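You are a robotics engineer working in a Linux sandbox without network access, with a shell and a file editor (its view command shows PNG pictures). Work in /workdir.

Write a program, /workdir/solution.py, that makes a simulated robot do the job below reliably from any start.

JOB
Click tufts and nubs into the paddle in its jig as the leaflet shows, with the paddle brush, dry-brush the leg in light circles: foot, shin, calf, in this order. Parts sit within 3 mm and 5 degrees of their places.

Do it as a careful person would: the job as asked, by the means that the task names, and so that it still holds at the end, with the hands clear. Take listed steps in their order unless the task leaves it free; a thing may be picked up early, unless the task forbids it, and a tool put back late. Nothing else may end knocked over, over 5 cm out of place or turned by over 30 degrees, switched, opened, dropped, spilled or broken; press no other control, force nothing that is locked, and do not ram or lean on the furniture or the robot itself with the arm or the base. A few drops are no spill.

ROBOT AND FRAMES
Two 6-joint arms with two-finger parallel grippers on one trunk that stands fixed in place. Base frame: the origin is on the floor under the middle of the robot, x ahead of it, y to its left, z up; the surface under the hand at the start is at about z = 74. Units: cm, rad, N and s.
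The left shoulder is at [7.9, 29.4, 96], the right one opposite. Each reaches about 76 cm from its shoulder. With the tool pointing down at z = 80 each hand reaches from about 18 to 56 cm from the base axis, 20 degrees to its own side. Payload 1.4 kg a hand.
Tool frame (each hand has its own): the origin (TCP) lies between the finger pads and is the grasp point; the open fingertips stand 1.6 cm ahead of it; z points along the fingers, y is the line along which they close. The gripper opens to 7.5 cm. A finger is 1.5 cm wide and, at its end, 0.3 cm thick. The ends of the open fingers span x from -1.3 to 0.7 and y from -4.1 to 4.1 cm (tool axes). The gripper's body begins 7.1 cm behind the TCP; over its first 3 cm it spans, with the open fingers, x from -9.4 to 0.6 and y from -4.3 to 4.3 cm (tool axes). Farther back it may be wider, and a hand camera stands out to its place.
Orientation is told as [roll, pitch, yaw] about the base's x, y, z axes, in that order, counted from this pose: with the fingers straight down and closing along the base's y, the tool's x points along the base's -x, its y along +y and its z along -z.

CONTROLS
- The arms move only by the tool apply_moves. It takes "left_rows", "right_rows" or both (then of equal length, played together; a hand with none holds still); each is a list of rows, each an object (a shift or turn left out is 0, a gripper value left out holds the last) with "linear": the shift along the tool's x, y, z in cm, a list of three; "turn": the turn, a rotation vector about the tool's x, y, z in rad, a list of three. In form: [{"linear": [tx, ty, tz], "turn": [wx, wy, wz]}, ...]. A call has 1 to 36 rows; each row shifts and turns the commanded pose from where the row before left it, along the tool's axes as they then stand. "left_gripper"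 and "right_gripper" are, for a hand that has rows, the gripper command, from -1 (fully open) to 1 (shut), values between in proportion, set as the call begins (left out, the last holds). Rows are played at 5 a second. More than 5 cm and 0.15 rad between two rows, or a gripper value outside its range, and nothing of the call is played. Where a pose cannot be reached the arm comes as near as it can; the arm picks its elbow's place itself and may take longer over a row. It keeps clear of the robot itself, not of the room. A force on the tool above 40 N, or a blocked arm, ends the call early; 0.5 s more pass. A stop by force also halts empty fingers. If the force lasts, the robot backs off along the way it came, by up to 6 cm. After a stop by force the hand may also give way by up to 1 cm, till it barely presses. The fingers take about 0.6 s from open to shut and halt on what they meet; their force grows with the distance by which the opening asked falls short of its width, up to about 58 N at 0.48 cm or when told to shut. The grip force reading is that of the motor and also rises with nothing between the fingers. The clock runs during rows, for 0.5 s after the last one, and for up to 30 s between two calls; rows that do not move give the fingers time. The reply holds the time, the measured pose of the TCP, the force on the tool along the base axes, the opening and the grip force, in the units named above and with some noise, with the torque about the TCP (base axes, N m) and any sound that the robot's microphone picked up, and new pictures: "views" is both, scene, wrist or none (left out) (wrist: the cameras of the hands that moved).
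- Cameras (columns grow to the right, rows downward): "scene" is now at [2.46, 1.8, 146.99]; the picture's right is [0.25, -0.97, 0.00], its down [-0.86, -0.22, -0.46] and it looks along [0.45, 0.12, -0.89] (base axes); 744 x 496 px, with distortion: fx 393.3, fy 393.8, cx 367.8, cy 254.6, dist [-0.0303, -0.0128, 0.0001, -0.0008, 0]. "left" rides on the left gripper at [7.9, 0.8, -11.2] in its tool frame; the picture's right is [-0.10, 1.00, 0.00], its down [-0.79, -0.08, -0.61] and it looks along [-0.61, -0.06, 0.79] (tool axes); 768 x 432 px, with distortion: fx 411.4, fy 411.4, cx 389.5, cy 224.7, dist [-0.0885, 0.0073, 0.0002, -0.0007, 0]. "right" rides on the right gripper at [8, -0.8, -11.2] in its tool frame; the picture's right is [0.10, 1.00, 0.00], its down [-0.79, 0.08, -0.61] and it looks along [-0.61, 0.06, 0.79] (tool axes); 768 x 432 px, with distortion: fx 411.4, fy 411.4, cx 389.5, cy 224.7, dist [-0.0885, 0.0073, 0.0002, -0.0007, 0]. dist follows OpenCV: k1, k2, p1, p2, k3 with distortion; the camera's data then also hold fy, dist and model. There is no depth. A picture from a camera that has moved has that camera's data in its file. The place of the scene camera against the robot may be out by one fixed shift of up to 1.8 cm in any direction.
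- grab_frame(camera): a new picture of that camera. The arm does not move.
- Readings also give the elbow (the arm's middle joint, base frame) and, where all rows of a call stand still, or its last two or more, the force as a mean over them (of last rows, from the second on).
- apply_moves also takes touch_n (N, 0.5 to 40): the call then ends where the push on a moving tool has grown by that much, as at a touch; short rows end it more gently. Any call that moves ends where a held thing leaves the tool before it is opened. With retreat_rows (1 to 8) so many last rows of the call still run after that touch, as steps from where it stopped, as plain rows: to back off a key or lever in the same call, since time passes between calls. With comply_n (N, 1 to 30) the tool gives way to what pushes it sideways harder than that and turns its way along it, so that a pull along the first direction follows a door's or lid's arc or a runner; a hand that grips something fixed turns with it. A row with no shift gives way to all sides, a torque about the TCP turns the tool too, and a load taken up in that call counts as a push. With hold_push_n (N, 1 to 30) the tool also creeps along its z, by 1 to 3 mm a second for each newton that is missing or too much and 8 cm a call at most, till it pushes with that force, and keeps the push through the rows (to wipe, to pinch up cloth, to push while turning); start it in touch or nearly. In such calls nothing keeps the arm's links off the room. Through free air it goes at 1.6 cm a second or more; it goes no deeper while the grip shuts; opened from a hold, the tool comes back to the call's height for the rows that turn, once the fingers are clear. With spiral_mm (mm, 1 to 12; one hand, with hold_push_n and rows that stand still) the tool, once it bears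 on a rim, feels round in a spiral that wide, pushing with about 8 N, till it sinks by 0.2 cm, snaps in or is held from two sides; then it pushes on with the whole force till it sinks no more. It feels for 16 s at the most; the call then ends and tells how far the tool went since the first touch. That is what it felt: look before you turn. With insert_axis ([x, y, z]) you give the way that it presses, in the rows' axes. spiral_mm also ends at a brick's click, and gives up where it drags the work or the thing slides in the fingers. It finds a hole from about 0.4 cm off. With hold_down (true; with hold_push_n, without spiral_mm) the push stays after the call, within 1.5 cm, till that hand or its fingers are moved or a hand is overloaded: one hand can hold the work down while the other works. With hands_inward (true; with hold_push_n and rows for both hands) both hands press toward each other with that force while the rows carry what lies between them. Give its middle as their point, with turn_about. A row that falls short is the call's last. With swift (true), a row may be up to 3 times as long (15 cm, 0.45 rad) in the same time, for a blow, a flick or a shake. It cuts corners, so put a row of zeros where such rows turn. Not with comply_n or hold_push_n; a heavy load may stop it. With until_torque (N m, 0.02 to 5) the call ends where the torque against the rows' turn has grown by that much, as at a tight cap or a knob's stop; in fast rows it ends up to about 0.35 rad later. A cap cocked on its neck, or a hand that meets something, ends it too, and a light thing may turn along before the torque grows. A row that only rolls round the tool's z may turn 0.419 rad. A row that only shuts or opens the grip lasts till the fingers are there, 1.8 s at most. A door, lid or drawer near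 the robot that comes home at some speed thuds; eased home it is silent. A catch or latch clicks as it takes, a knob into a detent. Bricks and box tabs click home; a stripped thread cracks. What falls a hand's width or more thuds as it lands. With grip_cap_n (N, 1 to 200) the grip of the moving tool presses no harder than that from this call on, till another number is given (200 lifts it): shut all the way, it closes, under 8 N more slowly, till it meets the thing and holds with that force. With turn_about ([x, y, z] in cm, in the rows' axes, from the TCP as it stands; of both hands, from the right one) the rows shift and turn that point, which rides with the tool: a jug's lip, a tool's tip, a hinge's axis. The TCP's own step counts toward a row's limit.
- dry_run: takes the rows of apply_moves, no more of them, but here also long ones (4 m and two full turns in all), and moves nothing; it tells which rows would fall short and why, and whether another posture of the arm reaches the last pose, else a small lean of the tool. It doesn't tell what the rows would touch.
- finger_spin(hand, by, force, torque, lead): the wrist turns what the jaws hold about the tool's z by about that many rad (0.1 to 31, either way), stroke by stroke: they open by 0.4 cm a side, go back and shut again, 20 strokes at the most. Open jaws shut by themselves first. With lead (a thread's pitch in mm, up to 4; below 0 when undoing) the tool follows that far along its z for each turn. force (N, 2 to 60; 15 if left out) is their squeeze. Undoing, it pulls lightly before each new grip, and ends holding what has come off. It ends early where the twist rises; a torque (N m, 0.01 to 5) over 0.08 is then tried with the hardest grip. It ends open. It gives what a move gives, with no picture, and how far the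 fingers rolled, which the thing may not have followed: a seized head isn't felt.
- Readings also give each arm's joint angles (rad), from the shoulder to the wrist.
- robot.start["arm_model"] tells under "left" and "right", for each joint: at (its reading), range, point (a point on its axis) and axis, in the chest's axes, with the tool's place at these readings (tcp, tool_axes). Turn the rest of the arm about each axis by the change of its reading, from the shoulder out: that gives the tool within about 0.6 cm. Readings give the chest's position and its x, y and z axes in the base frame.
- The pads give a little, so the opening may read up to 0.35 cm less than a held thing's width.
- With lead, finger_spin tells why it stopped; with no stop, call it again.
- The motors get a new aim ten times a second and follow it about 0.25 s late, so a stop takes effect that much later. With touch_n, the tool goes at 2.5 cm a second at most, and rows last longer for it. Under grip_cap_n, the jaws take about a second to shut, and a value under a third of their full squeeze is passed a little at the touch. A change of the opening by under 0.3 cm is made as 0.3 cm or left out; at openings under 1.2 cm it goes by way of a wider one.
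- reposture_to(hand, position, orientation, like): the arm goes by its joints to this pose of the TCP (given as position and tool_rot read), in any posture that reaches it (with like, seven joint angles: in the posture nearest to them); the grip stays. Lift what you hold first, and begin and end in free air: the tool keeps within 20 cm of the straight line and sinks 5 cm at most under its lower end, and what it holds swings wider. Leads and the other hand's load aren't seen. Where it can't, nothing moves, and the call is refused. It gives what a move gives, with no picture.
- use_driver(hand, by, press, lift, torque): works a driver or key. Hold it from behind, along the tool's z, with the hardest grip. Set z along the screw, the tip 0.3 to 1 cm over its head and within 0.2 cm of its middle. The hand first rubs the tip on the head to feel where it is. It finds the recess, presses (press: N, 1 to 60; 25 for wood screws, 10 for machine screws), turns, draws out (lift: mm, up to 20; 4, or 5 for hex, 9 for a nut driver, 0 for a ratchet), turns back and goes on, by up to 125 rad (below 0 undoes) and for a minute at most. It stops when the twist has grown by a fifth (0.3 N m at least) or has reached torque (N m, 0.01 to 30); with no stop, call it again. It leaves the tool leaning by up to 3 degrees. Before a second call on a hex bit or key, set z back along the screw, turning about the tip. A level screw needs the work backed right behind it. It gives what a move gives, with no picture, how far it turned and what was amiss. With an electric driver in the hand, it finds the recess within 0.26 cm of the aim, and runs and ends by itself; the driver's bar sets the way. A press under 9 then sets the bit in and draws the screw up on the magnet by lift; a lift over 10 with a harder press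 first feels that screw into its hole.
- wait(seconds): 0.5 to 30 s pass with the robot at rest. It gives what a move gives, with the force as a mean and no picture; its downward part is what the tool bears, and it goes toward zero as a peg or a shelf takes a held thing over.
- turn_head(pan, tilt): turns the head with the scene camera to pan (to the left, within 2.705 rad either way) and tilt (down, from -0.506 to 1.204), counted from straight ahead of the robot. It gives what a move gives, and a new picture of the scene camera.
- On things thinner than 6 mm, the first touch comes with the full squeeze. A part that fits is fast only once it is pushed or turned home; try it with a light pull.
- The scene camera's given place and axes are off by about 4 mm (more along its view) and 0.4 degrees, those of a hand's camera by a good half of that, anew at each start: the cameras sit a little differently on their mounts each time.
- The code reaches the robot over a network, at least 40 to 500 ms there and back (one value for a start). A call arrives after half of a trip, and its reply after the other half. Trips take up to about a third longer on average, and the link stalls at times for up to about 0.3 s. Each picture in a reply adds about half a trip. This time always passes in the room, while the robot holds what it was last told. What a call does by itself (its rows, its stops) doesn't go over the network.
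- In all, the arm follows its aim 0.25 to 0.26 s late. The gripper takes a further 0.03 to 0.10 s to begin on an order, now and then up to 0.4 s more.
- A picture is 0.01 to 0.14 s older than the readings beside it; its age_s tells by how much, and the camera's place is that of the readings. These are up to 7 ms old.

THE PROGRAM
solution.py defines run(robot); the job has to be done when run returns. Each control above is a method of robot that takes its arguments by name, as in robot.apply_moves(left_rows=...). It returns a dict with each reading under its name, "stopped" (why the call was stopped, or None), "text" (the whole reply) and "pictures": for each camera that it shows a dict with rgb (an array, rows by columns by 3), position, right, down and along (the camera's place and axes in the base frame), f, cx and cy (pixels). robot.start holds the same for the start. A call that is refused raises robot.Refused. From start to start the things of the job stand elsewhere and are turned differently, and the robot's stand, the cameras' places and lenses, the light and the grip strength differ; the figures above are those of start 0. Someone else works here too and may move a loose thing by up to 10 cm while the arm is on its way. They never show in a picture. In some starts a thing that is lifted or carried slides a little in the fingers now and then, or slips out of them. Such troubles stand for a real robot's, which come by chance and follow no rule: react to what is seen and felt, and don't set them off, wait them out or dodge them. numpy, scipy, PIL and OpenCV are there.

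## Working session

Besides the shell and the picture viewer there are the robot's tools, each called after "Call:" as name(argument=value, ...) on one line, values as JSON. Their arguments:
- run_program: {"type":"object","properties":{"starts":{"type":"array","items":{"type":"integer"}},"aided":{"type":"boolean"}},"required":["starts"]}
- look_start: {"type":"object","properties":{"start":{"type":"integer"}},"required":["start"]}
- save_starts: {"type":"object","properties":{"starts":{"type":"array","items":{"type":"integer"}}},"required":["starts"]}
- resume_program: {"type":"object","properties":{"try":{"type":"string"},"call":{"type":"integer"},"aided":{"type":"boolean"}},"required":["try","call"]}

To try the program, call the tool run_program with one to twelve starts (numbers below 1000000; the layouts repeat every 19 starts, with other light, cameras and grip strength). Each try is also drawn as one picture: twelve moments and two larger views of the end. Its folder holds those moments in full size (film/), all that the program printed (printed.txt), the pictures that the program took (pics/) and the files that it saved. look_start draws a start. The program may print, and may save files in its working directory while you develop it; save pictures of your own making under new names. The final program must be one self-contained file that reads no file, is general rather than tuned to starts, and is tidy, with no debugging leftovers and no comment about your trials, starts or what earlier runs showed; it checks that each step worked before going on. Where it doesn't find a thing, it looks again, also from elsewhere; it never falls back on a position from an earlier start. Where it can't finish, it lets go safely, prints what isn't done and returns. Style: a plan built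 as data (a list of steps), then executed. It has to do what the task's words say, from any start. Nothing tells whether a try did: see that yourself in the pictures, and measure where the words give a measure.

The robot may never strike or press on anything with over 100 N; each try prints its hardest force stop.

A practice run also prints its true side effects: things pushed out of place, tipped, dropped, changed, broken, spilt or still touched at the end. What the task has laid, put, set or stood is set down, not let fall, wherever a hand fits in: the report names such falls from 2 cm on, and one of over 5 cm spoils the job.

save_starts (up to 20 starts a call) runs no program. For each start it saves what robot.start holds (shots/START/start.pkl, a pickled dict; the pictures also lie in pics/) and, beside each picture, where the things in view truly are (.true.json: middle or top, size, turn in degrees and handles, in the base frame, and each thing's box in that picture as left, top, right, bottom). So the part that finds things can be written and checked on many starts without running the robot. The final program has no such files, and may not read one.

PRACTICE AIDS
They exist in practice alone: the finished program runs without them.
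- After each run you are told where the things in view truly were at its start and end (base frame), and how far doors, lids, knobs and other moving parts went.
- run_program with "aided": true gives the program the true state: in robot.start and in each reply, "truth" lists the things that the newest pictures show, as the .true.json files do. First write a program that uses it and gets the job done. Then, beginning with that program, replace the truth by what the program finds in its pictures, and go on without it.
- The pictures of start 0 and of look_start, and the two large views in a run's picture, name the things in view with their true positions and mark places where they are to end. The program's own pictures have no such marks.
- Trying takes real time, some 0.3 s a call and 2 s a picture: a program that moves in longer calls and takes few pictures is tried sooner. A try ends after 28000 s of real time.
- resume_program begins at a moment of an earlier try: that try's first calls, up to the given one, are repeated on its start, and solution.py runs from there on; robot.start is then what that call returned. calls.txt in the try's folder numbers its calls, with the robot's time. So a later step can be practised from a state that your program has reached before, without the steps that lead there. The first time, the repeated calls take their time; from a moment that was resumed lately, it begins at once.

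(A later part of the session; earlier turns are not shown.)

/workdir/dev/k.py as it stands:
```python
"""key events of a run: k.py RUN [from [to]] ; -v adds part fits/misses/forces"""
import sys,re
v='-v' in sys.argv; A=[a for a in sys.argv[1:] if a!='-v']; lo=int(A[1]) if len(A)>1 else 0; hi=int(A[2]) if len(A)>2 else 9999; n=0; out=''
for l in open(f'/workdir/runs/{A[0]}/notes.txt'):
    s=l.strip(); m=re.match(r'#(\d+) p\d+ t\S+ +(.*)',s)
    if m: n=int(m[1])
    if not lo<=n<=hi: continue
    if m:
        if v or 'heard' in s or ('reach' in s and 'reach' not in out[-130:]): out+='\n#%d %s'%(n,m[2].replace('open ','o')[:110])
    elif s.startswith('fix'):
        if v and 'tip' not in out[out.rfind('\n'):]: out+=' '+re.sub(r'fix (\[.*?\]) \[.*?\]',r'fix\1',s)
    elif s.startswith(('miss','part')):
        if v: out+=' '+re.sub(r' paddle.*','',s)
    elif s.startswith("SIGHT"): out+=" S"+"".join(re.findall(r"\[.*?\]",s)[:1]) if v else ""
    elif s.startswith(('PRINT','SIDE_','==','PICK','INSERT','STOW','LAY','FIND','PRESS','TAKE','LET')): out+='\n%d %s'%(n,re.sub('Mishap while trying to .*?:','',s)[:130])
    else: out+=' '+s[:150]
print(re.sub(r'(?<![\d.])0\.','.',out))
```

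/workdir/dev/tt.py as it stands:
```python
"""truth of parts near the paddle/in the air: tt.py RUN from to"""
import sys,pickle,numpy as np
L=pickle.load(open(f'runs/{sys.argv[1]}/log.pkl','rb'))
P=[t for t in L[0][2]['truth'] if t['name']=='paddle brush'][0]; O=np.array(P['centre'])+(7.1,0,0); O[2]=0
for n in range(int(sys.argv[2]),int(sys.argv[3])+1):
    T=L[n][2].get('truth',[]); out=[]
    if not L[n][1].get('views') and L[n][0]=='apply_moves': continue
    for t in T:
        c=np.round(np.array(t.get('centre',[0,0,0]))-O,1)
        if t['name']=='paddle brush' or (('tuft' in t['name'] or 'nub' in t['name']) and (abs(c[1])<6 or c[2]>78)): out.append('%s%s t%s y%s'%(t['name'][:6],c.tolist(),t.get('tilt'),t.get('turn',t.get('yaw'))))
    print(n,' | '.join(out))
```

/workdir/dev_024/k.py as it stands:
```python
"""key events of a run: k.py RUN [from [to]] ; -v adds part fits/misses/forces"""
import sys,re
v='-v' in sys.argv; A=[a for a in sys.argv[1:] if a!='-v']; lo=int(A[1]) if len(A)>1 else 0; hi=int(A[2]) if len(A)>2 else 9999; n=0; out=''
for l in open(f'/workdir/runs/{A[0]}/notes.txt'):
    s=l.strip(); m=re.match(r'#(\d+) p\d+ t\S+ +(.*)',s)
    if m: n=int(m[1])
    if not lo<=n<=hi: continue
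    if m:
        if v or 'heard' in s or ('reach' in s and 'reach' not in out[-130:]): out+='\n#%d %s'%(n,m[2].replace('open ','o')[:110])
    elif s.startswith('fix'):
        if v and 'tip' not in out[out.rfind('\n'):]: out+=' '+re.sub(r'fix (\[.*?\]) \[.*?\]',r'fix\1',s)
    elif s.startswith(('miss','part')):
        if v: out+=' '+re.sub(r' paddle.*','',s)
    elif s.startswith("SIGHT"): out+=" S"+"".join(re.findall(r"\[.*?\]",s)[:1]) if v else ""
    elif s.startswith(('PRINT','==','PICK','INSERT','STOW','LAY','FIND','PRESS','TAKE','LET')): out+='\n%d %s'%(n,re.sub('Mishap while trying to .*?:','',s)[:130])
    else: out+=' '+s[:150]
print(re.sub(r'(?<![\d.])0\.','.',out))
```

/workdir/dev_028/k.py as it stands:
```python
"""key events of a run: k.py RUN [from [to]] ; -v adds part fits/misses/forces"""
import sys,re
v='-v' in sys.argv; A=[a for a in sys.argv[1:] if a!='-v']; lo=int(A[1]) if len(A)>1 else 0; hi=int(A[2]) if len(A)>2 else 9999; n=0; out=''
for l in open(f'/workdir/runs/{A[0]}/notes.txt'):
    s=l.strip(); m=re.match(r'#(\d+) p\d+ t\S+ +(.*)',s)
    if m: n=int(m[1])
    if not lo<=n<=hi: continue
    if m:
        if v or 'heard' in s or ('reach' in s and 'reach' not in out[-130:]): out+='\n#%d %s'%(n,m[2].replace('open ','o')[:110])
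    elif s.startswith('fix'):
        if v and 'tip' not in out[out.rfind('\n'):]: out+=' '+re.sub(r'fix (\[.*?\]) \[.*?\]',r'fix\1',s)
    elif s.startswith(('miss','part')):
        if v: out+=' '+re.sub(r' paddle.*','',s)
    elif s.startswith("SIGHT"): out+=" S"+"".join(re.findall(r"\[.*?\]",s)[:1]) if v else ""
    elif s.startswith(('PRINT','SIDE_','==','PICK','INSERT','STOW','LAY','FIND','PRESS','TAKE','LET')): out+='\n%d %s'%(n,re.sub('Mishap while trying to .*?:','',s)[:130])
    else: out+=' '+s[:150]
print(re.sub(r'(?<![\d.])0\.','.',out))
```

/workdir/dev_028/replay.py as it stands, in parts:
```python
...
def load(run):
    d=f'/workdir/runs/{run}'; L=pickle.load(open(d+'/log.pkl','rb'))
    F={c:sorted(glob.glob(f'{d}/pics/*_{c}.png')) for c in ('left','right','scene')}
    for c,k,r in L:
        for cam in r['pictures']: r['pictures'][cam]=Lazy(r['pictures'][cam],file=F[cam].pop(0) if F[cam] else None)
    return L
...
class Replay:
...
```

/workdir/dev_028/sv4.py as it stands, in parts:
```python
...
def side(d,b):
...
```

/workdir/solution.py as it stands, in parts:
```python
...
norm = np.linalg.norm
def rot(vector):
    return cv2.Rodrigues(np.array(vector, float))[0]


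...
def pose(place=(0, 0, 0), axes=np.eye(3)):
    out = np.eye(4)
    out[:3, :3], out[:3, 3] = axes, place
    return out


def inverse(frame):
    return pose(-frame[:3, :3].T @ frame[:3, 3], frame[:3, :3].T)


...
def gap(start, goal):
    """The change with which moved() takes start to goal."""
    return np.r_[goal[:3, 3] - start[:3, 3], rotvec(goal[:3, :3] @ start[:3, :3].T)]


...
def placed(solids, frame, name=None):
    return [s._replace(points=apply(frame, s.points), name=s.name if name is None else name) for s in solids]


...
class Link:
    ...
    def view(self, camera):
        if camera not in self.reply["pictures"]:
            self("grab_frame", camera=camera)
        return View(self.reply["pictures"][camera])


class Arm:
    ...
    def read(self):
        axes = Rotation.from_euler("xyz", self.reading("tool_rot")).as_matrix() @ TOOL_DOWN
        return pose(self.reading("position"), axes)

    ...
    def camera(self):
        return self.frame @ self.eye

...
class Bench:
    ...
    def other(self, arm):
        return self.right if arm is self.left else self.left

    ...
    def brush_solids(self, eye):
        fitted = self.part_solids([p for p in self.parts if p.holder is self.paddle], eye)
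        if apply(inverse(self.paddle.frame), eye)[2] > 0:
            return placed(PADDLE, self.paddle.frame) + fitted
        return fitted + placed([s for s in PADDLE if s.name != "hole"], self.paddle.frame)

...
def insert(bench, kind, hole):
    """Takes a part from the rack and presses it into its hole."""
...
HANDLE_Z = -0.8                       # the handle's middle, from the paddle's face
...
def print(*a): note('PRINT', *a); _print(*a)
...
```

```bash
cd /workdir; cat dev/replay.py | head -60; python3 dev/replay.py 2 0.9 full 031_start41:192 031_start27:222 031_start74:204 031_start43:194
```

```text
"""load(run) -> log with pictures; replay(run, upto) -> (namespace, bench) state just after call #upto was processed (old code of that run)."""
import pickle, glob, json, numpy as np, sys, time
from PIL import Image
class Lazy(dict):
    def __missing__(s,k):
        if k!='rgb': raise KeyError(k)
        return np.array(Image.open(s['file']).convert('RGB'))
def load(run):
    d=f'/workdir/runs/{run}'; L=pickle.load(open(d+'/log.pkl','rb'))
    F={c:sorted(glob.glob(f'{d}/pics/*_{c}.png')) for c in ('left','right','scene')}
    for c,k,r in L:
        for cam in r['pictures']: r['pictures'][cam]=Lazy(r['pictures'][cam],file=F[cam].pop(0) if F[cam] else None)
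    return L
class Stop(BaseException): pass
class Replay:
    class Refused(Exception): pass
    def __init__(s,L,upto,hook=None): s.L,s.i,s.upto,s.start,s.hook=L,0,upto,L[0][2],hook
    def __getattr__(s,n):
        def f(**k):
            if s.hook: s.hook(s.i)
            if s.i>=min(s.upto,len(s.L)-1): raise Stop
            s.i+=1; return s.L[s.i][2]
        return f
def replay(run,upto=9999,code=None,hook=None):
    G={}; exec(compile(open(code or f'/workdir/runs/{run}/solution.py').read(),code or f'/workdir/runs/{run}/solution.py','exec'),G)
    R=Replay(load(run),upto,hook and (lambda i:hook(i,G)))
    try: G['run'](R); hook and hook(R.i,G)
    except Stop: pass
    return G,G['_B'][0]
def draw(G,b,solids=None,s=2,crop=(140,0,640,300)):
    import cv2
    v=b.view; scene=G['placed'](solids or sum(b.layers(),[]),G['inverse'](b.viewer.camera))
    o=v.outline(scene,4,'board'); t,c=v.edges(o,2)
    im=cv2.resize(v.rgb,None,fx=s,fy=s,interpolation=cv2.INTER_CUBIC)
    for p,q,k in zip(o.pixels,t,c):
        cv2.circle(im,tuple(np.round((p+.5)*s-.5).astype(int).tolist()),1,(0,255,0) if k and np.linalg.norm(p-q)<1.5 else (255,0,0),-1)
    return im[int(crop[1]*s):int(crop[3]*s),int(crop[0]*s):int(crop[2]*s)][::-1,::-1]
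def sheet(ims,cols=2,out='/workdir/v/a.png'):
    while len(ims)%cols: ims=ims+[ims[0]*0]
    Image.fromarray(np.vstack([np.hstack(ims[i:i+cols]) for i in range(0,len(ims),cols)])).save(out)
if __name__=='__main__':   # replay.py cols scale crop|full run:call,call ...
    cols,sc=int(sys.argv[1]),float(sys.argv[2]); crop=(0,0,768,432) if sys.argv[3]=='full' else tuple(map(int,sys.argv[3].split(','))); ims=[]
    for a in sys.argv[4:]:
        run,c=a.split(':'); c=list(map(int,c.split(',')))
        replay(run,max(c),hook=lambda i,G: i in c and ims.append(draw(G,G['_B'][0],None,sc,crop)))
    sheet(ims,cols)
Mishap while trying to hold: the right hand's camera doesn't find the brush.
Mishap while trying to hold: the right hand's camera doesn't find the brush.
Mishap while trying to hold: the right hand's camera doesn't find the brush.
```

```bash
cd /workdir; python3 dev/k.py 031_start53 148 175 -v | cut -c1-230
```

```text
#148 L6 o2.14 F[-.1, .4, -2.1]
148 == click a pale part into the fourth left hole
148 PICK left pale [.70 -28.00 75.90] [.00 .64 1.80]
#149 L21 o3.43 F[-4.2, 5.5, .3] fix[-.20 -.01 -.83] tip [.28 -27.61 79.60] sup .52 part pale .68 [-.15 -.17 .00 .00 .00 .00] miss [.07 -.37 -1.61]
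#150 L13 o3.43 F[-.7, 1.4, 2.8] fix[.08 .23 .22] tip [.48 -27.81 78.13] sup .71 miss [-.13 -.17 -.14]
#151 L12 o3.43 F[.3, .5, 2.3] fix[.01 .02 -.06] tip [.32 -27.95 78.06] sup .71 miss [.03 -.03 -.07]
#152 L2 o1.38 F[-5.7, 5.9, .9] fix[-.02 .18 -.01] tip [.27 -27.71 77.93] sup .72 part pale .73 [.17 .07 .00 1.83 -1.10 .01] part pale .51 [.01 .01 .04 -.50 .67 -.01]
152 INSERT 78.2 [-4.32 2.22 80.76] [.02 .64]
#153 L25 o1.34 F[-2.7, .9, .6] fix[.24 -.36 .38] tip [-3.38 1.68 83.25] sup .77 part pale .78 [-.02 -.02 -.02 -.07 .05 -.05] miss [-.06 .27 -2.53]
#154 L9 o.00 F[-.7, -.9, 2.0] stopped in row 3 (left hand): the held thing left the tool; the commanded pose is 
154 PRINT  stopped in row 3 (left hand): the held thing left the tool. RECOVER
#155 L1 o1.00 F[-2.4, .3, -.1]
#156 L6 o1.00 F[-.1, .1, -1.9]
#157 L10 o1.00 F[-2.4, -1.1, -.9]
#158 R1 o7.50 F[-.5, -.7, .1]
#159 turn_head
159 == click a pale part into the fourth left hole
159 FIND_PART
#160 turn_head S[-9.66 13.33 79.97]
#161 L11 o7.50 F[.3, .6, .4] fix[-.10 -.05 -.01] tip [-7.95 1.77 83.94] sup .79 S[-7.77 12.97 79.97] S[-8.39 12.55 80.82]
#162 L8 o7.50 F[-3.5, .4, -.2] fix[-.02 -.18 -.00] tip [-5.24 4.13 83.95] sup .79 S[-.18 11.47 79.97] S[-.80 11.62 80.82]
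#163 L6 o7.50 F[2.3, -.3, -1.4] fix[.02 .20 -.07] tip [-7.17 2.78 83.62] sup .76 FOUND [-4.84 -.36 78.98] [-.44 .90 -.00]
163 PICK left pale [-4.11 -1.84 78.99] [-.78 .75 1.80 .20]
#164 L8 o7.50 F[1.6, -.1, 1.4] fix[-.02 -.22 .01] tip [-5.37 .27 83.87] sup .74
#165 L9 o3.42 F[.2, .4, 2.8] fix[.12 .24 .11] tip [-4.99 .60 81.13] sup .67 part pale .21 [-.03 .47 .00 .00 .00 -.00]
165 PRINT  the part is not where it was.
165 LET_GO RECOVER
#166 L1 o4.40 F[-2.3, .6, 1.9]
#167 L6 o4.40 F[.8, .4, -2.1]
#168 L15 o4.40 F[-2.5, -2.0, -1.8]
#169 R1 o7.50 F[.5, .1, .3]
#170 turn_head
170 PRINT Not done: click a pale part into the fourth left hole; see where the leg lies now; take the brush; turn the bristles down; d
```

View /workdir/v/a.png

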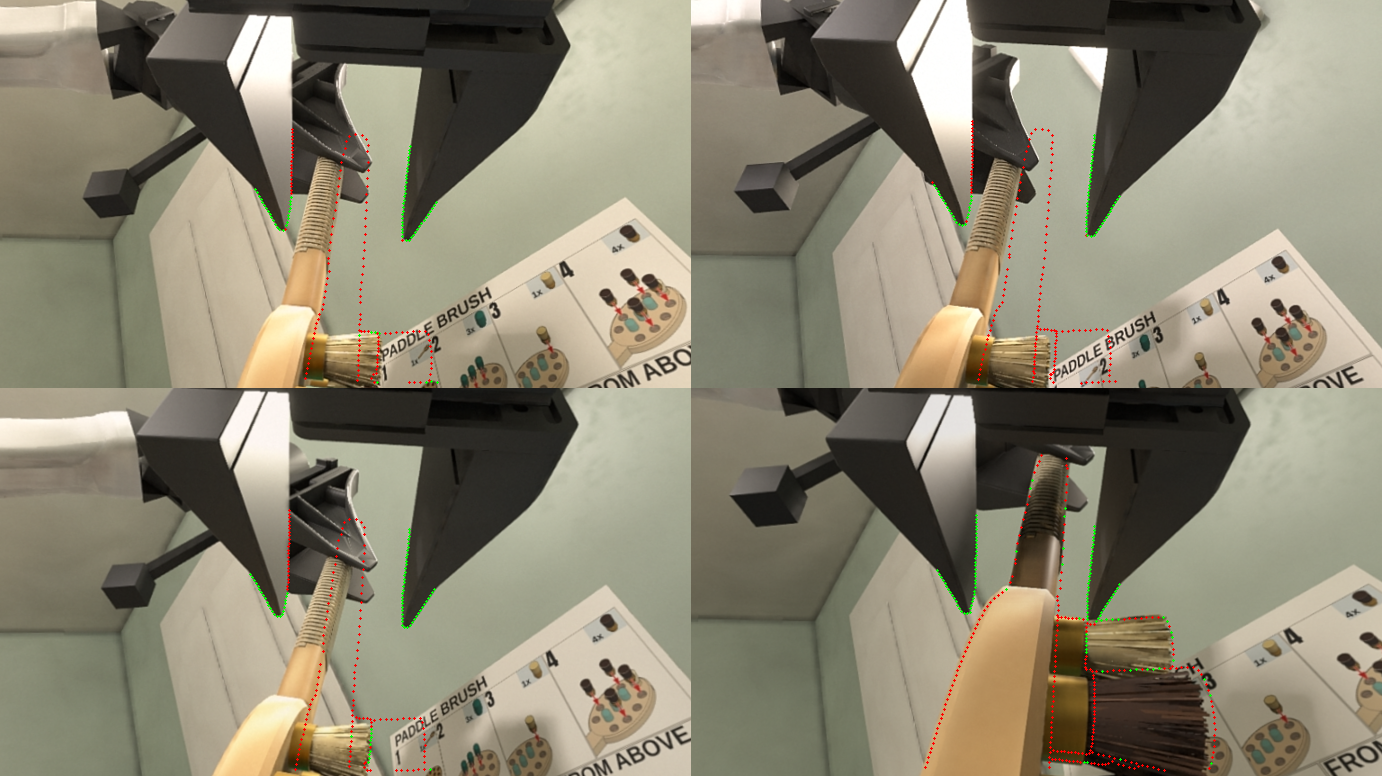

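```bash
cd /workdir; cat > dev/an42.py <<'E'
# wide search for the brush at handovers
import sys; sys.path.insert(0,'/workdir/dev')
from replay import *
import io, contextlib
def go(run):
    G={}; code=f'/workdir/runs/{run}/solution.py'; exec(compile(open(code).read(),code,'exec'),G)
    R=Replay(load(run),9999); orig=G['find_brush']; out=[]
    globals().update({k:G[k] for k in 'pose rot inverse placed HANDLE_Z gap moved apply norm'.split()})
    def fb(b,arm,reaches=(45,9),freedom=(.5,.03)):
        who=sys._getframe(1).f_code.co_name
        if reaches==(45,9) or who=='take_brush' and b.paddle.holder:
            b.view,b.viewer=b.link.view(arm.side),arm; br=b.paddle; F0=br.frame; res=[]
            solids=b.brush_solids(arm.camera[:3,3]); hands=b.other(arm).fingers+arm.fingers
            start=F0@pose((-10,0,HANDLE_Z)); H=br.holder.frame
            for rs,sw in [(reaches,0)]+[((90,21,9),s) for s in (0,-.15,.15,-.3,.3)]:
                middle=H@pose(axes=rot([0,sw,0]))@inverse(H)@start
                for reach in rs:
                    fit=b.fit(placed(solids,middle@inverse(start)),middle,(.5,.05) if len(rs)==3 else freedom,reach,front=hands); middle=fit.frame
                g=gap(pose(),inverse(start)@middle)
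                res.append('%.2f/%d(%.1f %.0f)'%(fit.support,fit.samples,norm(g[:3]),norm(g[3:])*57))
            out.append(f'{run} #{R.i} {who[:9]} {arm.side[0]} '+' '.join(res))
        return orig(b,arm,reaches,freedom)
    G['find_brush']=fb
    with contextlib.redirect_stdout(io.StringIO()):
        try: G['run'](R)
        except Stop: pass
    return '\n'.join(out)
from multiprocessing import Pool
with Pool(2) as p:
    for o in p.imap(go,sys.argv[1:]): print(o,flush=True)
E
time python3 dev/an42.py 031_start41 031_start27 031_start74 031_start43 031_start40 031_start45
```

```text
031_start41 #162 take_brus l 0.95/66(0.1 1) 0.95/66(0.1 1) 0.78/42(1.1 8) 0.95/66(0.1 1) 0.83/39(2.0 14) 0.90/66(0.1 1)
031_start41 #164 take_over r 0.85/99(0.8 3) 0.86/99(0.8 3) 0.75/106(0.6 4) 0.34/133(2.5 5) 0.18/87(1.3 19) 0.14/149(3.4 18)
031_start41 #170 hold_brus l 0.93/74(1.1 3) 0.93/74(1.2 3) 0.94/74(1.2 3) 0.93/74(1.2 4) 0.92/72(1.0 3) 0.93/73(1.1 4)
031_start41 #171 take_over l 0.78/76(0.5 1) 0.83/74(0.6 2) 0.80/74(0.5 0) 0.41/79(0.6 4) 0.50/49(1.6 11) 0.28/59(1.7 13)
031_start41 #190 take_brus l 0.48/44(0.3 1) 0.52/45(0.3 1) 0.38/37(0.6 8) 0.47/44(0.9 8) 0.33/36(1.3 18) 0.48/45(2.2 16)
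031_start41 #192 take_over r 0.39/80(0.8 1) 0.69/91(2.0 6) 0.27/149(4.6 9) 0.66/89(2.0 3) 0.23/113(0.8 20) 0.24/114(2.0 15)
031_start41 #199 take_over r 0.36/103(0.8 2) 0.70/95(1.9 7) 0.33/109(1.2 15) 0.69/90(1.9 3) 0.22/113(0.7 20) 0.30/123(1.4 10)
031_start41 #206 take_over r 0.31/88(0.5 2) 0.70/84(1.8 4) 0.37/87(1.3 13) 0.67/86(1.9 3) 0.20/149(2.4 23) 0.10/87(1.2 19)
031_start27 #163 take_brus l 0.93/78(0.1 1) 0.93/79(0.1 1) 0.75/43(1.0 8) 0.93/79(0.1 1) 0.72/45(2.0 14) 0.62/68(0.8 8)
031_start27 #165 take_over r 0.71/98(0.3 2) 0.64/96(0.4 2) 0.46/104(1.8 13) 0.32/102(1.6 11) 0.28/112(0.6 16) 0.14/79(0.6 17)
031_start27 #171 hold_brus l 0.96/68(0.9 2) 0.96/68(0.9 2) 0.96/68(0.9 2) 0.96/68(0.9 2) 0.95/68(0.8 3) 0.96/68(0.9 2)
031_start27 #172 take_over l 0.79/76(0.4 1) 0.78/76(0.4 1) 0.82/75(0.4 1) 0.78/74(0.4 2) 0.53/49(1.9 12) 0.32/63(1.6 13)
031_start27 #192 take_brus l 0.83/48(0.2 0) 0.85/48(0.2 0) 0.70/48(1.3 8) 0.48/49(0.5 8) 0.69/47(2.3 16) 0.40/56(2.8 16)
031_start27 #194 take_over r 0.76/102(1.0 3) 0.76/104(1.0 3) 0.14/82(3.5 6) 0.26/235(3.6 13) 0.35/123(2.0 19) 0.18/228(4.4 25)
031_start27 #200 hold_brus l 0.98/73(1.0 2) 0.98/73(1.0 2) 0.98/73(1.0 2) 0.97/73(1.0 2) 0.98/72(0.8 3) 0.97/74(1.0 2)
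031_start27 #201 take_over l 0.84/77(0.4 1) 0.84/77(0.4 1) 0.45/72(0.7 5) 0.83/76(0.4 1) 0.52/50(1.5 12) 0.39/60(1.7 11)
031_start27 #219 take_brus l 0.57/45(0.7 0) 0.52/45(0.8 1) 0.51/46(1.1 8) 0.48/46(1.0 8) 0.50/46(1.8 16) 0.44/47(2.0 15)
031_start27 #222 take_over r 0.31/101(1.1 2) 0.61/101(2.4 4) 0.37/104(2.1 14) 0.69/101(2.2 6) 0.17/177(1.2 20) 0.66/102(2.2 6)
031_start27 #229 take_over r 0.13/76(1.4 1) 0.56/109(2.2 8) 0.32/86(1.0 2) 0.65/104(2.1 4) 0.14/70(3.1 17) 0.61/103(2.1 4)
031_start27 #236 take_over r 0.34/117(0.4 3) 0.60/111(2.2 6) 0.30/135(1.3 11) 0.64/106(2.2 4) 0.25/79(3.0 14) 0.68/108(2.2 5)
031_start74 #174 take_brus l 0.96/75(0.1 1) 0.95/75(0.1 1) 0.85/45(1.1 8) 0.96/75(0.1 1) 0.83/43(2.0 14) 0.81/70(0.2 1)
031_start74 #176 take_over r 0.86/89(0.8 2) 0.86/86(0.8 2) 0.86/86(0.8 2) 0.28/125(2.3 14) 0.86/86(0.8 2) 0.10/101(3.8 20)
031_start74 #182 hold_brus l 0.94/77(0.9 2) 0.94/77(0.9 3) 0.94/77(0.9 3) 0.94/77(0.9 3) 0.94/77(0.9 2) 0.94/77(0.9 3)
031_start74 #183 take_over l 0.81/79(0.4 1) 0.82/78(0.4 1) 0.83/77(0.4 1) 0.41/82(0.3 3) 0.49/55(1.5 10) 0.23/67(1.6 13)
031_start74 #202 take_brus l 0.65/44(0.1 1) 0.69/45(0.2 2) 0.70/43(0.7 9) 0.57/48(0.7 8) 0.67/45(1.2 18) 0.40/45(1.6 15)
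031_start74 #204 take_over r 0.33/90(0.3 1) 0.34/125(2.2 10) 0.44/89(1.5 14) 0.57/94(1.8 8) 0.23/182(6.1 14) 0.50/92(1.2 10)
031_start74 #211 take_over r 0.32/107(0.3 3) 0.30/124(2.4 3) 0.23/151(3.9 10) 0.52/102(1.2 8) 0.23/134(2.9 13) 0.25/74(1.8 13)
031_start74 #218 take_over r 0.33/107(0.5 1) 0.55/116(2.2 9) 0.33/87(1.8 13) 0.45/122(1.7 9) 0.26/93(1.1 13) 0.56/121(1.0 13)
031_start43 #163 take_brus l 0.94/71(0.1 1) 0.94/71(0.1 1) 0.82/41(1.0 8) 0.94/71(0.1 1) 0.82/39(2.1 14) 0.72/49(1.0 10)
031_start43 #165 take_over r 0.73/102(0.6 2) 0.69/112(0.5 4) 0.49/116(0.6 9) 0.16/126(3.1 10) 0.19/120(0.2 16) 0.17/83(1.0 16)
031_start43 #171 hold_brus l 0.97/70(0.9 2) 0.97/70(0.9 2) 0.97/69(0.9 2) 0.97/69(1.0 2) 0.98/69(0.9 3) 0.97/71(1.0 3)
031_start43 #172 take_over l 0.77/72(0.6 1) 0.79/72(0.6 2) 0.40/72(1.1 5) 0.29/77(0.6 5) 0.50/54(1.6 9) 0.38/60(1.6 12)
031_start43 #190 take_brus l 0.49/47(0.4 0) 0.46/46(0.2 1) 0.50/44(1.0 8) 0.54/45(1.1 7) 0.46/45(1.1 19) 0.45/46(2.1 14)
031_start43 #193 take_over r 0.69/116(1.2 4) 0.67/116(1.3 7) 0.70/119(1.2 1) 0.69/119(1.2 2) 0.18/234(3.1 26) 0.61/118(1.2 1)
031_start43 #201 hold_brus l 1.00/71(0.7 2) 1.00/71(0.7 2) 1.00/71(0.7 2) 1.00/71(0.7 2) 1.00/71(0.6 2) 1.00/71(0.6 2)
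031_start43 #202 take_over l 0.85/65(0.6 0) 0.84/65(0.6 2) 0.45/66(0.7 5) 0.37/64(0.9 6) 0.59/41(1.6 13) 0.31/56(1.9 13)
031_start43 #222 take_brus l 0.40/46(0.2 1) 0.36/46(0.3 2) 0.41/44(0.3 10) 0.29/46(0.7 8) 0.49/38(1.1 19) 0.31/48(1.4 17)
031_start43 #225 take_over r 0.30/115(0.2 2) 0.65/105(2.0 2) 0.34/111(1.8 13) 0.60/114(1.8 5) 0.18/131(4.3 16) 0.20/129(2.2 14)
031_start43 #232 take_over r 0.35/111(0.2 3) 0.57/106(2.1 6) 0.22/104(0.8 11) 0.59/106(1.8 3) 0.24/142(4.4 19) 0.19/75(2.1 16)
031_start43 #239 take_over r 0.30/116(0.8 4) 0.50/109(2.0 3) 0.30/110(1.8 13) 0.61/109(1.9 5) 0.22/140(4.2 18) 0.22/119(2.1 14)
031_start40 #197 take_brus l 0.95/79(0.2 1) 0.95/79(0.2 1) 0.95/79(0.2 1) 0.95/79(0.2 1) 0.82/44(2.0 14) 0.86/79(0.2 1)
031_start40 #199 take_over r 0.84/86(1.0 3) 0.84/87(1.0 3) 0.84/86(1.0 3) 0.40/91(0.7 10) 0.83/87(1.0 3) 0.15/94(2.6 22)
031_start40 #205 hold_brus l 0.96/81(1.0 1) 0.95/79(1.0 2) 0.95/79(1.0 2) 0.95/79(1.0 2) 0.96/81(1.0 1) 0.96/81(1.0 2)
031_start40 #206 take_over l 0.73/86(0.3 1) 0.72/86(0.3 1) 0.75/85(0.3 1) 0.37/91(0.3 4) 0.45/59(1.4 9) 0.23/69(1.8 14)
031_start40 #224 take_brus l 0.16/47(0.2 0) 0.29/38(0.8 2) 0.23/49(1.7 9) 0.21/48(1.2 8) 0.45/48(2.0 16) 0.13/48(1.5 17)
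031_start40 #226 take_over r 0.07/116(0.3 1) 0.08/153(4.0 5) 0.09/153(3.5 7) 0.00/114(0.9 9) 0.14/143(3.1 22) 0.01/100(2.0 18)
031_start40 #233 take_over r 0.08/115(1.3 2) 0.09/132(0.3 3) 0.04/187(1.4 9) 0.02/150(1.0 9) 0.09/333(6.6 16) 0.06/145(1.4 14)
031_start40 #240 take_over r 0.05/102(1.0 3) 0.07/190(3.9 8) 0.06/160(2.9 10) 0.03/99(0.1 6) 0.16/141(4.2 19) 0.01/94(1.8 17)
031_start45 #158 take_brus l 0.89/81(0.1 1) 0.90/81(0.1 1) 0.52/50(1.2 8) 0.87/80(0.1 1) 0.71/45(2.1 13) 0.88/81(0.1 1)
031_start45 #160 take_over r 0.75/91(0.2 1) 0.75/91(0.2 1) 0.75/91(0.2 1) 0.19/132(3.7 9) 0.15/113(0.8 19) 0.18/71(0.3 18)
031_start45 #167 hold_brus l 0.97/78(0.5 1) 0.98/77(0.5 2) 0.98/77(0.5 2) 0.98/77(0.5 2) 0.97/79(0.4 1) 0.98/77(0.5 2)
031_start45 #168 take_over l 0.93/76(0.4 0) 0.93/76(0.4 0) 0.93/76(0.4 0) 0.42/79(0.5 4) 0.59/50(1.6 12) 0.30/64(1.6 12)
031_start45 #186 take_brus l 0.46/47(0.1 0) 0.49/45(0.6 0) 0.50/46(1.1 8) 0.45/47(1.0 8) 0.43/45(1.6 16) 0.50/49(2.5 16)
031_start45 #189 take_over r 0.64/105(0.6 4) 0.65/105(0.7 4) 0.59/118(1.0 6) 0.63/104(0.6 4) 0.36/129(2.3 19) 0.09/230(2.0 15)
031_start45 #195 hold_brus l 0.98/75(0.3 1) 0.98/75(0.3 2) 0.98/75(0.3 2) 0.98/75(0.3 2) 0.98/75(0.3 1) 0.98/75(0.3 2)
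031_start45 #196 take_over l 0.87/78(0.5 1) 0.88/79(0.5 1) 0.44/75(0.6 5) 0.37/79(0.9 4) 0.49/52(1.4 12) 0.24/60(2.1 12)
031_start45 #215 take_brus l 0.28/47(0.4 0) 0.35/46(0.6 0) 0.43/47(1.0 8) 0.31/47(0.6 8) 0.39/45(1.5 17) 0.29/49(2.3 16)
031_start45 #218 take_over r 0.66/103(0.5 2) 0.66/114(0.6 4) 0.61/116(0.7 5) 0.69/110(0.7 4) 0.18/165(1.1 25) 0.13/281(3.1 22)
031_start45 #224 hold_brus l 1.00/74(0.5 3) 1.00/75(0.5 3) 1.00/75(0.5 3) 1.00/75(0.5 3) 1.00/74(0.5 2) 1.00/75(0.5 3)
031_start45 #225 take_over l 0.86/80(0.5 1) 0.87/81(0.6 1) 0.42/75(0.7 6) 0.41/84(0.8 4) 0.55/53(1.3 11) 0.22/64(2.1 13)
real	1m45.343s
user	2m52.912s
sys	0m2.371s
```

```bash
cd /workdir; python3 dev/replay.py 3 0.62 full 031_start40:220,221,224,226 031_start45:215 031_start41:190 >/dev/null; python3 dev/k.py 031_start40 218 227 -v | cut -c1-330
```

```text
#218 turn_head HEAD [-3.50 10.00 78.20] -1.4 -1.0
#219 L9 o7.51 F[-4.0, .2, -.3] fix[-.06 .03 .21] tip [-15.96 18.61 89.84] sup .97 .43 .78 .78 .76 .76 .76 .76 .76 TRUTH [48.8, 21.7, 82.5] 180 [81.7, 83.3] dir [.17 -.98 .00] mine [-7.74 16.67 82.39] 178.6 [.16 -.99 .02] WAY False -15.8 .4 0
#220 L20 o4.70 F[1.1, .6, 1.6] fix[-.05 -.13 -.09] tip [-9.41 24.74 88.49] sup 1.0 BRUSH True .56 [-.00 .16 .57 -.02 .08 -.82] TRUTH [48.8, 21.7, 82.5] 180 [81.7, 83.3] dir [.17 -.98 .00] mine [-7.86 16.65 81.83] 178.5 [.17 -.99 .02]
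#221 L5 o4.70 F[-.3, -.5, 1.6] fix[-.04 .01 -.09] tip [-9.51 24.94 83.05] sup .99 BRUSH False .23 [-.00 .00 .00 .00 .00 .00] TRUTH [48.8, 21.7, 82.5] 180 [81.7, 83.3] dir [.17 -.98 .00] mine [-7.86 16.65 81.83] 178.5 [.17 -.99 .02] miss [.20 -.26 -2.82]
#222 L6 o4.70 F[-.8, .7, 2.7] TRUTH [48.8, 21.7, 82.5] 180 [81.7, 83.3] dir [.17 -.98 .00] mine [-7.86 16.65 81.83] 178.5 [.17 -.99 .02]
#223 L2 o2.32 F[-5.7, .0, 2.7] GRIP [.07 -.00 .02 -.00 .02 -.00]
#224 L6 o2.30 F[.0, .5, -2.3] fix[-.01 -.02 -.12] tip [-9.07 24.67 84.52] sup 1.0 BRUSH False .16 [-.00 -.00 .00 .00 .00 .00] TRUTH [49.2, 22.0, 84.3] 163 [79.8, 88.9] dir [.16 -.94 -.30] mine [-7.68 16.69 86.08] 179.2 [.17 -.99 .01]
#225 L33 o2.30 F[.4, .9, -2.6]
225 TAKE_OVER
#226 R18 o4.72 F[-1.7, -2.1, .2] BRUSH False .07 [-.00 -.00 .00 .00 .00 .00] TRUTH [41.7, 5.9, 96.8] 85 [83.0, 110.7] dir [-.07 -.27 -.96] mine [-18.09 3.40 98.23] 121.0 [-.56 .11 -.82]
226 PRINT  the right hand's camera doesn't find the brush. RECOVER
#227 R1 o5.72 F[-.9, -2.0, 1.5]
```

View /workdir/v/a.png

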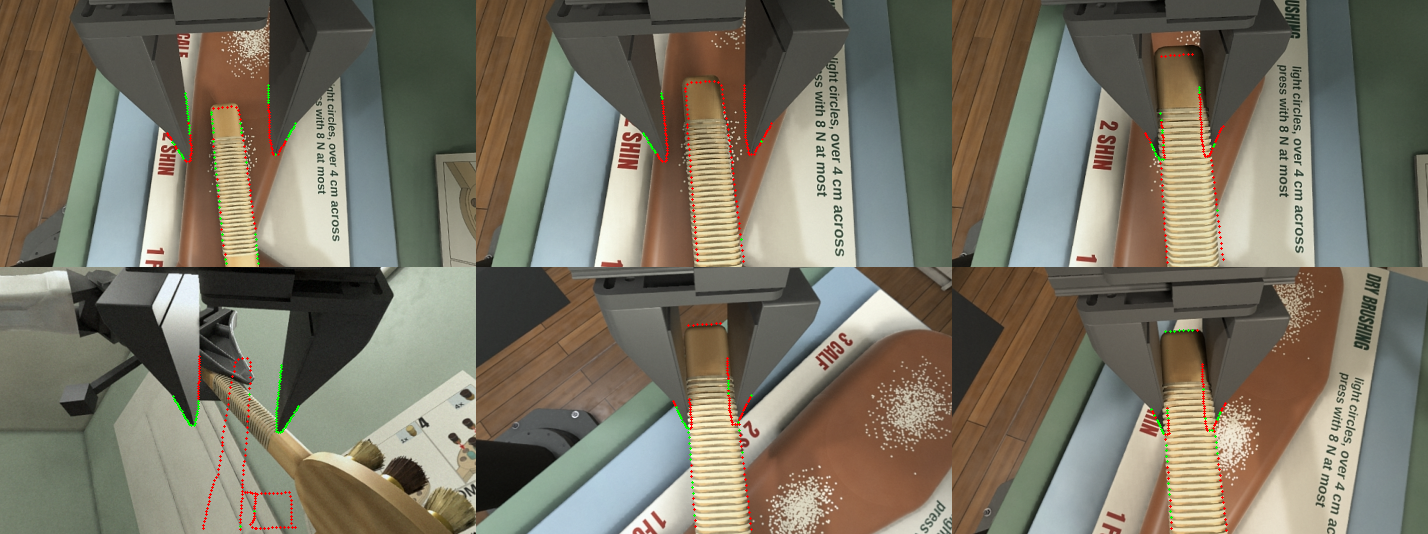

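```bash
cd /workdir; for f in runs/0{16,24,25,26,27,28,29,30,31}_*/notes.txt; do grep -l "left the tool" $f >/dev/null && { echo -n "$(dirname $f | cut -d/ -f2): "; grep "^  #.*left the tool" $f | awk '{printf "%s %s %s; ",$1,$3,$4}'; grep "PRINT Mishap.*left the tool" $f | cut -c30-60 | tr '\n' ';'; grep -m1 FOUND $f | tr -d '\n'; tail -1 $f | cut -c1-25; }; done; ls runs | cut -d_ -f1 | uniq -c | tail -16 | tr '\n' ' '
```

```text
016_start102: #176 t332.8 L13;   #176 p148 t332.8  L13 o
016_start106: #12 t27.5 L20;       fix [0.07 -0.05 -0.
016_start109: #121 t235.3 L20;       fix [-0.04 -0.09 0.
024_start113: #107 t254.6 L2;       FOUND [-14.77 -23.95 77.41] [-0.19 -0.98 0.01]PRINT Not done: click a n
024_start122: #231 t527.3 L4; put the brush back: stopped in ;PRINT Done.
028_start113: #187 t456.3 R23; turn the bristles down: stopped;PRINT Done.
028_start116: #158 t404.0 R26; click a pale part into the four;      FOUND [-1.02 -28.41 77.40] [-0.99 -0.16 0.00]PRINT Done.
031_start40: #241 t613.8 L18; PRINT Not done: hold; dro
031_start53: #154 t384.1 L9; click a pale part into the four;      FOUND [-4.84 -0.36 78.98] [-0.44 0.90 -0.00]PRINT Not done: click a p
     12 016       4 017       4 018       5 019       1 020       4 021       4 022       1 023      12 024       6 025       4 026       3 027      10 028       1 029       1 030      10 031 
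```

```bash
cd /workdir; python3 dev/replay.py 2 0.9 full 031_start53:153,162,163,165 >/dev/null; ls runs/031_start53 runs/031_start53/pics | grep -v "_left\|_right" | tr '\n' ' '
```

```text
runs/031_start53: calls.txt film film.png log.pkl notes.txt pics printed.txt solution.py  runs/031_start53/pics: 000_scene.json 000_scene.png 002_scene.json 002_scene.png 003_scene.json 003_scene.png 196_scene.json 196_scene.png 197_scene.json 197_scene.png 208_scene.json 208_scene.png 
```

View /workdir/v/a.png

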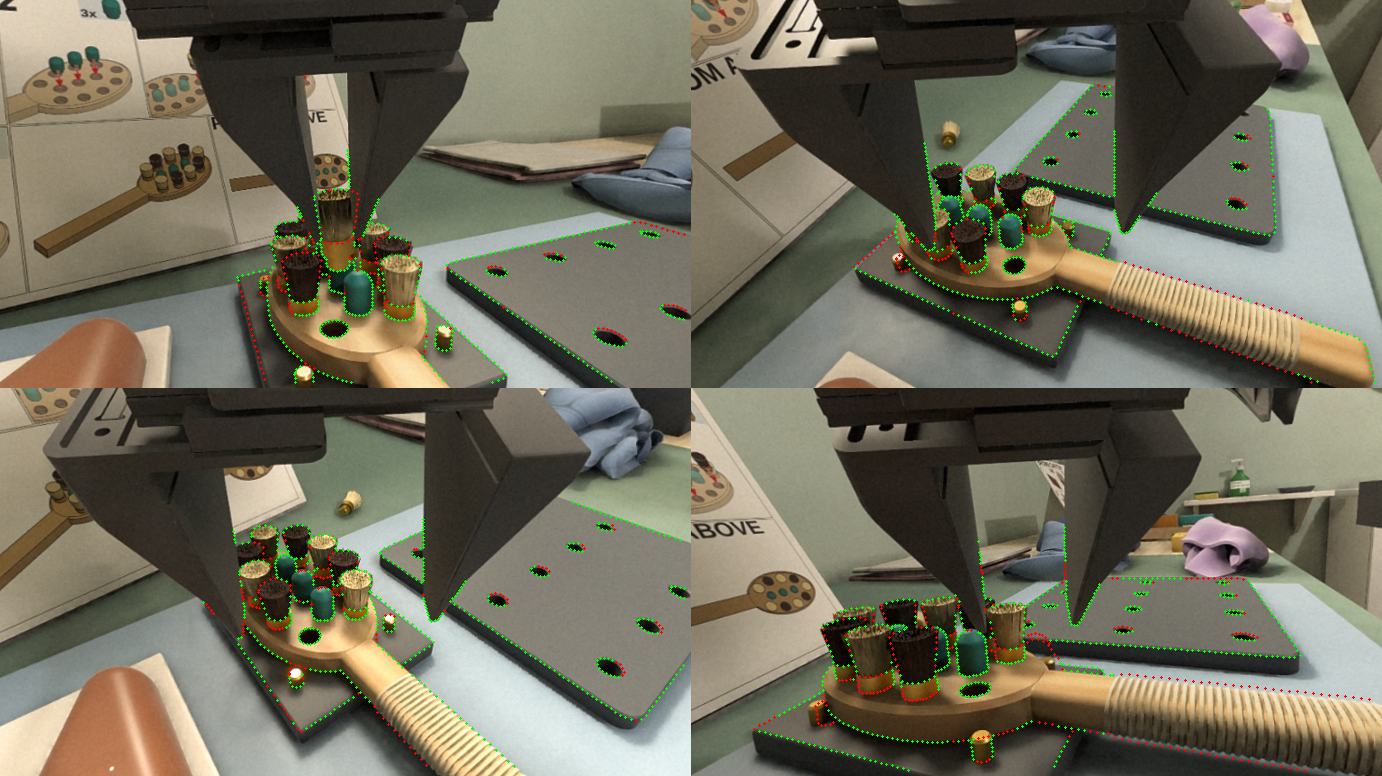

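View /workdir/runs/031_start53/pics/197_scene.png

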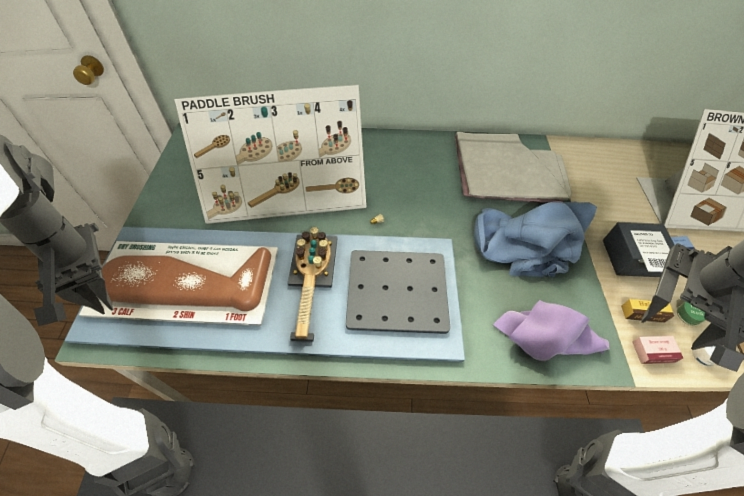

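```bash
cd /workdir; python3 dev/tt.py 031_start53 153 170 | cut -c1-250 | tail -12; python3 - <<'E'
import json,glob
for s in (0,1,2,5,8,15,17):
    f=glob.glob(f'/workdir/shots/{s}/pics/*scene.true.json')
    if not f: continue
    T=json.load(open(f[0])); T=T if isinstance(T,list) else T.get('things',T)
    P=[t for t in T if t['name'].startswith('paddle')][0]
    c=P.get('centre'); print(s,[(t['name'],[round(a-b,1) for a,b in zip(t.get('centre',t.get('top')),(c[0]+7.1,c[1],0))],t.get('size')) for t in T if not any(k in t['name'] for k in('tuft','nub','paddle','socket'))])
E
```

```text
153 massag[2.6, 0.0, 78.8] t0 y-56.0 | massag[-1.8, 0.0, 78.8] t0 y-45.0 | massag[0.4, 0.0, 78.8] t0 y-64.0 | pale b[5.3, 0.0, 79.1] t0 y-64.0 | dark b[-0.7, -2.5, 79.1] t0 y-70.0 | pale b[-2.7, 1.4, 82.8] t4 y-50.0 | dark b[3.9, 1.8, 79.1] t0 y-78.0
154 massag[2.6, 0.0, 78.8] t0 y-56.0 | massag[-1.8, 0.0, 78.8] t0 y-45.0 | massag[0.4, 0.0, 78.8] t0 y-64.0 | pale b[5.3, 0.0, 79.1] t0 y-64.0 | dark b[-0.7, -2.5, 79.1] t0 y-70.0 | dark b[3.9, 1.8, 79.1] t0 y-78.0 | pale b[1.7, 2.5, 79.1] t0 y-59.0 
159 massag[2.6, 0.0, 78.8] t0 y-56.0 | massag[-1.8, 0.0, 78.8] t0 y-45.0 | massag[0.4, 0.0, 78.8] t0 y-64.0 | pale b[5.3, 0.0, 79.1] t0 y-64.0 | dark b[-0.7, -2.5, 79.1] t0 y-70.0 | dark b[3.9, 1.8, 79.1] t0 y-78.0 | pale b[1.7, 2.5, 79.1] t0 y-59.0 
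160 massag[2.6, 0.0, 78.8] t0 y-56.0 | massag[-1.8, 0.0, 78.8] t0 y-45.0 | massag[0.4, 0.0, 78.8] t0 y-64.0 | pale b[5.3, 0.0, 79.1] t0 y-64.0 | dark b[-0.7, -2.5, 79.1] t0 y-70.0 | dark b[3.9, 1.8, 79.1] t0 y-78.0 | pale b[1.7, 2.5, 79.1] t0 y-59.0 
161 massag[2.6, 0.0, 78.8] t0 y-56.0 | massag[-1.8, 0.0, 78.8] t0 y-45.0 | massag[0.4, 0.0, 78.8] t0 y-64.0 | pale b[5.3, 0.0, 79.1] t0 y-64.0 | dark b[-0.7, -2.5, 79.1] t0 y-70.0 | dark b[3.9, 1.8, 79.1] t0 y-78.0 | pale b[1.7, 2.5, 79.1] t0 y-59.0 
162 massag[2.6, 0.0, 78.8] t0 y-56.0 | massag[-1.8, 0.0, 78.8] t0 y-45.0 | massag[0.4, 0.0, 78.8] t0 y-64.0 | pale b[5.3, 0.0, 79.1] t0 y-64.0 | dark b[-0.7, -2.5, 79.1] t0 y-70.0 | dark b[3.9, 1.8, 79.1] t0 y-78.0 | pale b[1.7, 2.5, 79.1] t0 y-59.0 
163 massag[2.6, 0.0, 78.8] t0 y-56.0 | massag[-1.8, 0.0, 78.8] t0 y-45.0 | massag[0.4, 0.0, 78.8] t0 y-64.0 | pale b[5.3, 0.0, 79.1] t0 y-64.0 | dark b[-0.7, -2.5, 79.1] t0 y-70.0 | dark b[3.9, 1.8, 79.1] t0 y-78.0 | pale b[1.7, 2.5, 79.1] t0 y-59.0 
164 massag[2.6, 0.0, 78.8] t0 y-56.0 | massag[-1.8, 0.0, 78.8] t0 y-45.0 | massag[0.4, 0.0, 78.8] t0 y-64.0 | pale b[5.3, 0.0, 79.1] t0 y-64.0 | dark b[-0.7, -2.5, 79.1] t0 y-70.0 | dark b[3.9, 1.8, 79.1] t0 y-78.0 | pale b[1.7, 2.5, 79.1] t0 y-59.0 
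165 massag[2.6, 0.0, 78.8] t0 y-56.0 | massag[-1.8, 0.0, 78.8] t0 y-45.0 | massag[0.4, 0.0, 78.8] t0 y-64.0 | pale b[5.3, 0.0, 79.1] t0 y-64.0 | dark b[-0.7, -2.5, 79.1] t0 y-70.0 | dark b[3.9, 1.8, 79.1] t0 y-78.0 | pale b[1.7, 2.5, 79.1] t0 y-59.0 
170 massag[2.6, 0.0, 78.8] t0 y-56.0 | massag[-1.8, 0.0, 78.8] t0 y-45.0 | massag[0.4, 0.0, 78.8] t0 y-64.0 | pale b[5.3, 0.0, 79.1] t0 y-64.0 | dark b[-0.7, -2.5, 79.1] t0 y-70.0 | dark b[3.9, 1.8, 79.1] t0 y-78.0 | pale b[1.7, 2.5, 79.1] t0 y-59.0 
0 [('practice leg', [-6.9, 29.0, 77.3], [40.0, 20.0, 3.8]), ('brush work board', [-6.9, 8.5, 75.7], [84.0, 31.0, 3.5]), ('purple face cloth', [-16.1, -51.8, 76.8], None)]
1 [('practice leg', [-6.9, 29.0, 77.3], [40.0, 20.0, 3.8]), ('brush work board', [-6.9, 8.5, 75.7], [84.0, 31.0, 3.5]), ('purple face cloth', [-16.2, -51.9, 76.8], None)]
2 [('practice leg', [-6.9, 29.0, 77.3], [40.0, 20.0, 3.8]), ('purple face cloth', [-16.1, -51.8, 76.8], None), ('brush work board', [-6.9, 8.5, 75.7], [84.0, 31.0, 3.5])]
5 [('practice leg', [-6.9, 29.0, 77.3], [40.0, 20.0, 3.8]), ('purple face cloth', [-16.2, -51.9, 76.8], None), ('brush work board', [-6.9, 8.5, 75.7], [84.0, 31.0, 3.5])]
8 [('practice leg', [-6.9, 29.0, 77.3], [40.0, 20.0, 3.8]), ('rose soap pack', [-18.9, -74.8, 75.4], [7.8, 5.0, 2.8]), ('brush work board', [-6.9, 8.5, 75.7], [84.0, 31.0, 3.5])]
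15 [('practice leg', [-6.9, 29.0, 77.3], [40.0, 20.0, 3.8]), ('brush work board', [-6.9, 8.5, 75.7], [84.0, 31.0, 3.5]), ('purple face cloth', [-16.2, -51.9, 76.8], None)]
17 [('practice leg', [-10.3, 28.8, 77.3], [40.0, 20.0, 3.8]), ('brush work board', [-6.9, 8.5, 75.7], [84.0, 31.0, 3.5]), ('purple face cloth', [-16.1, -51.8, 76.8], None)]
```

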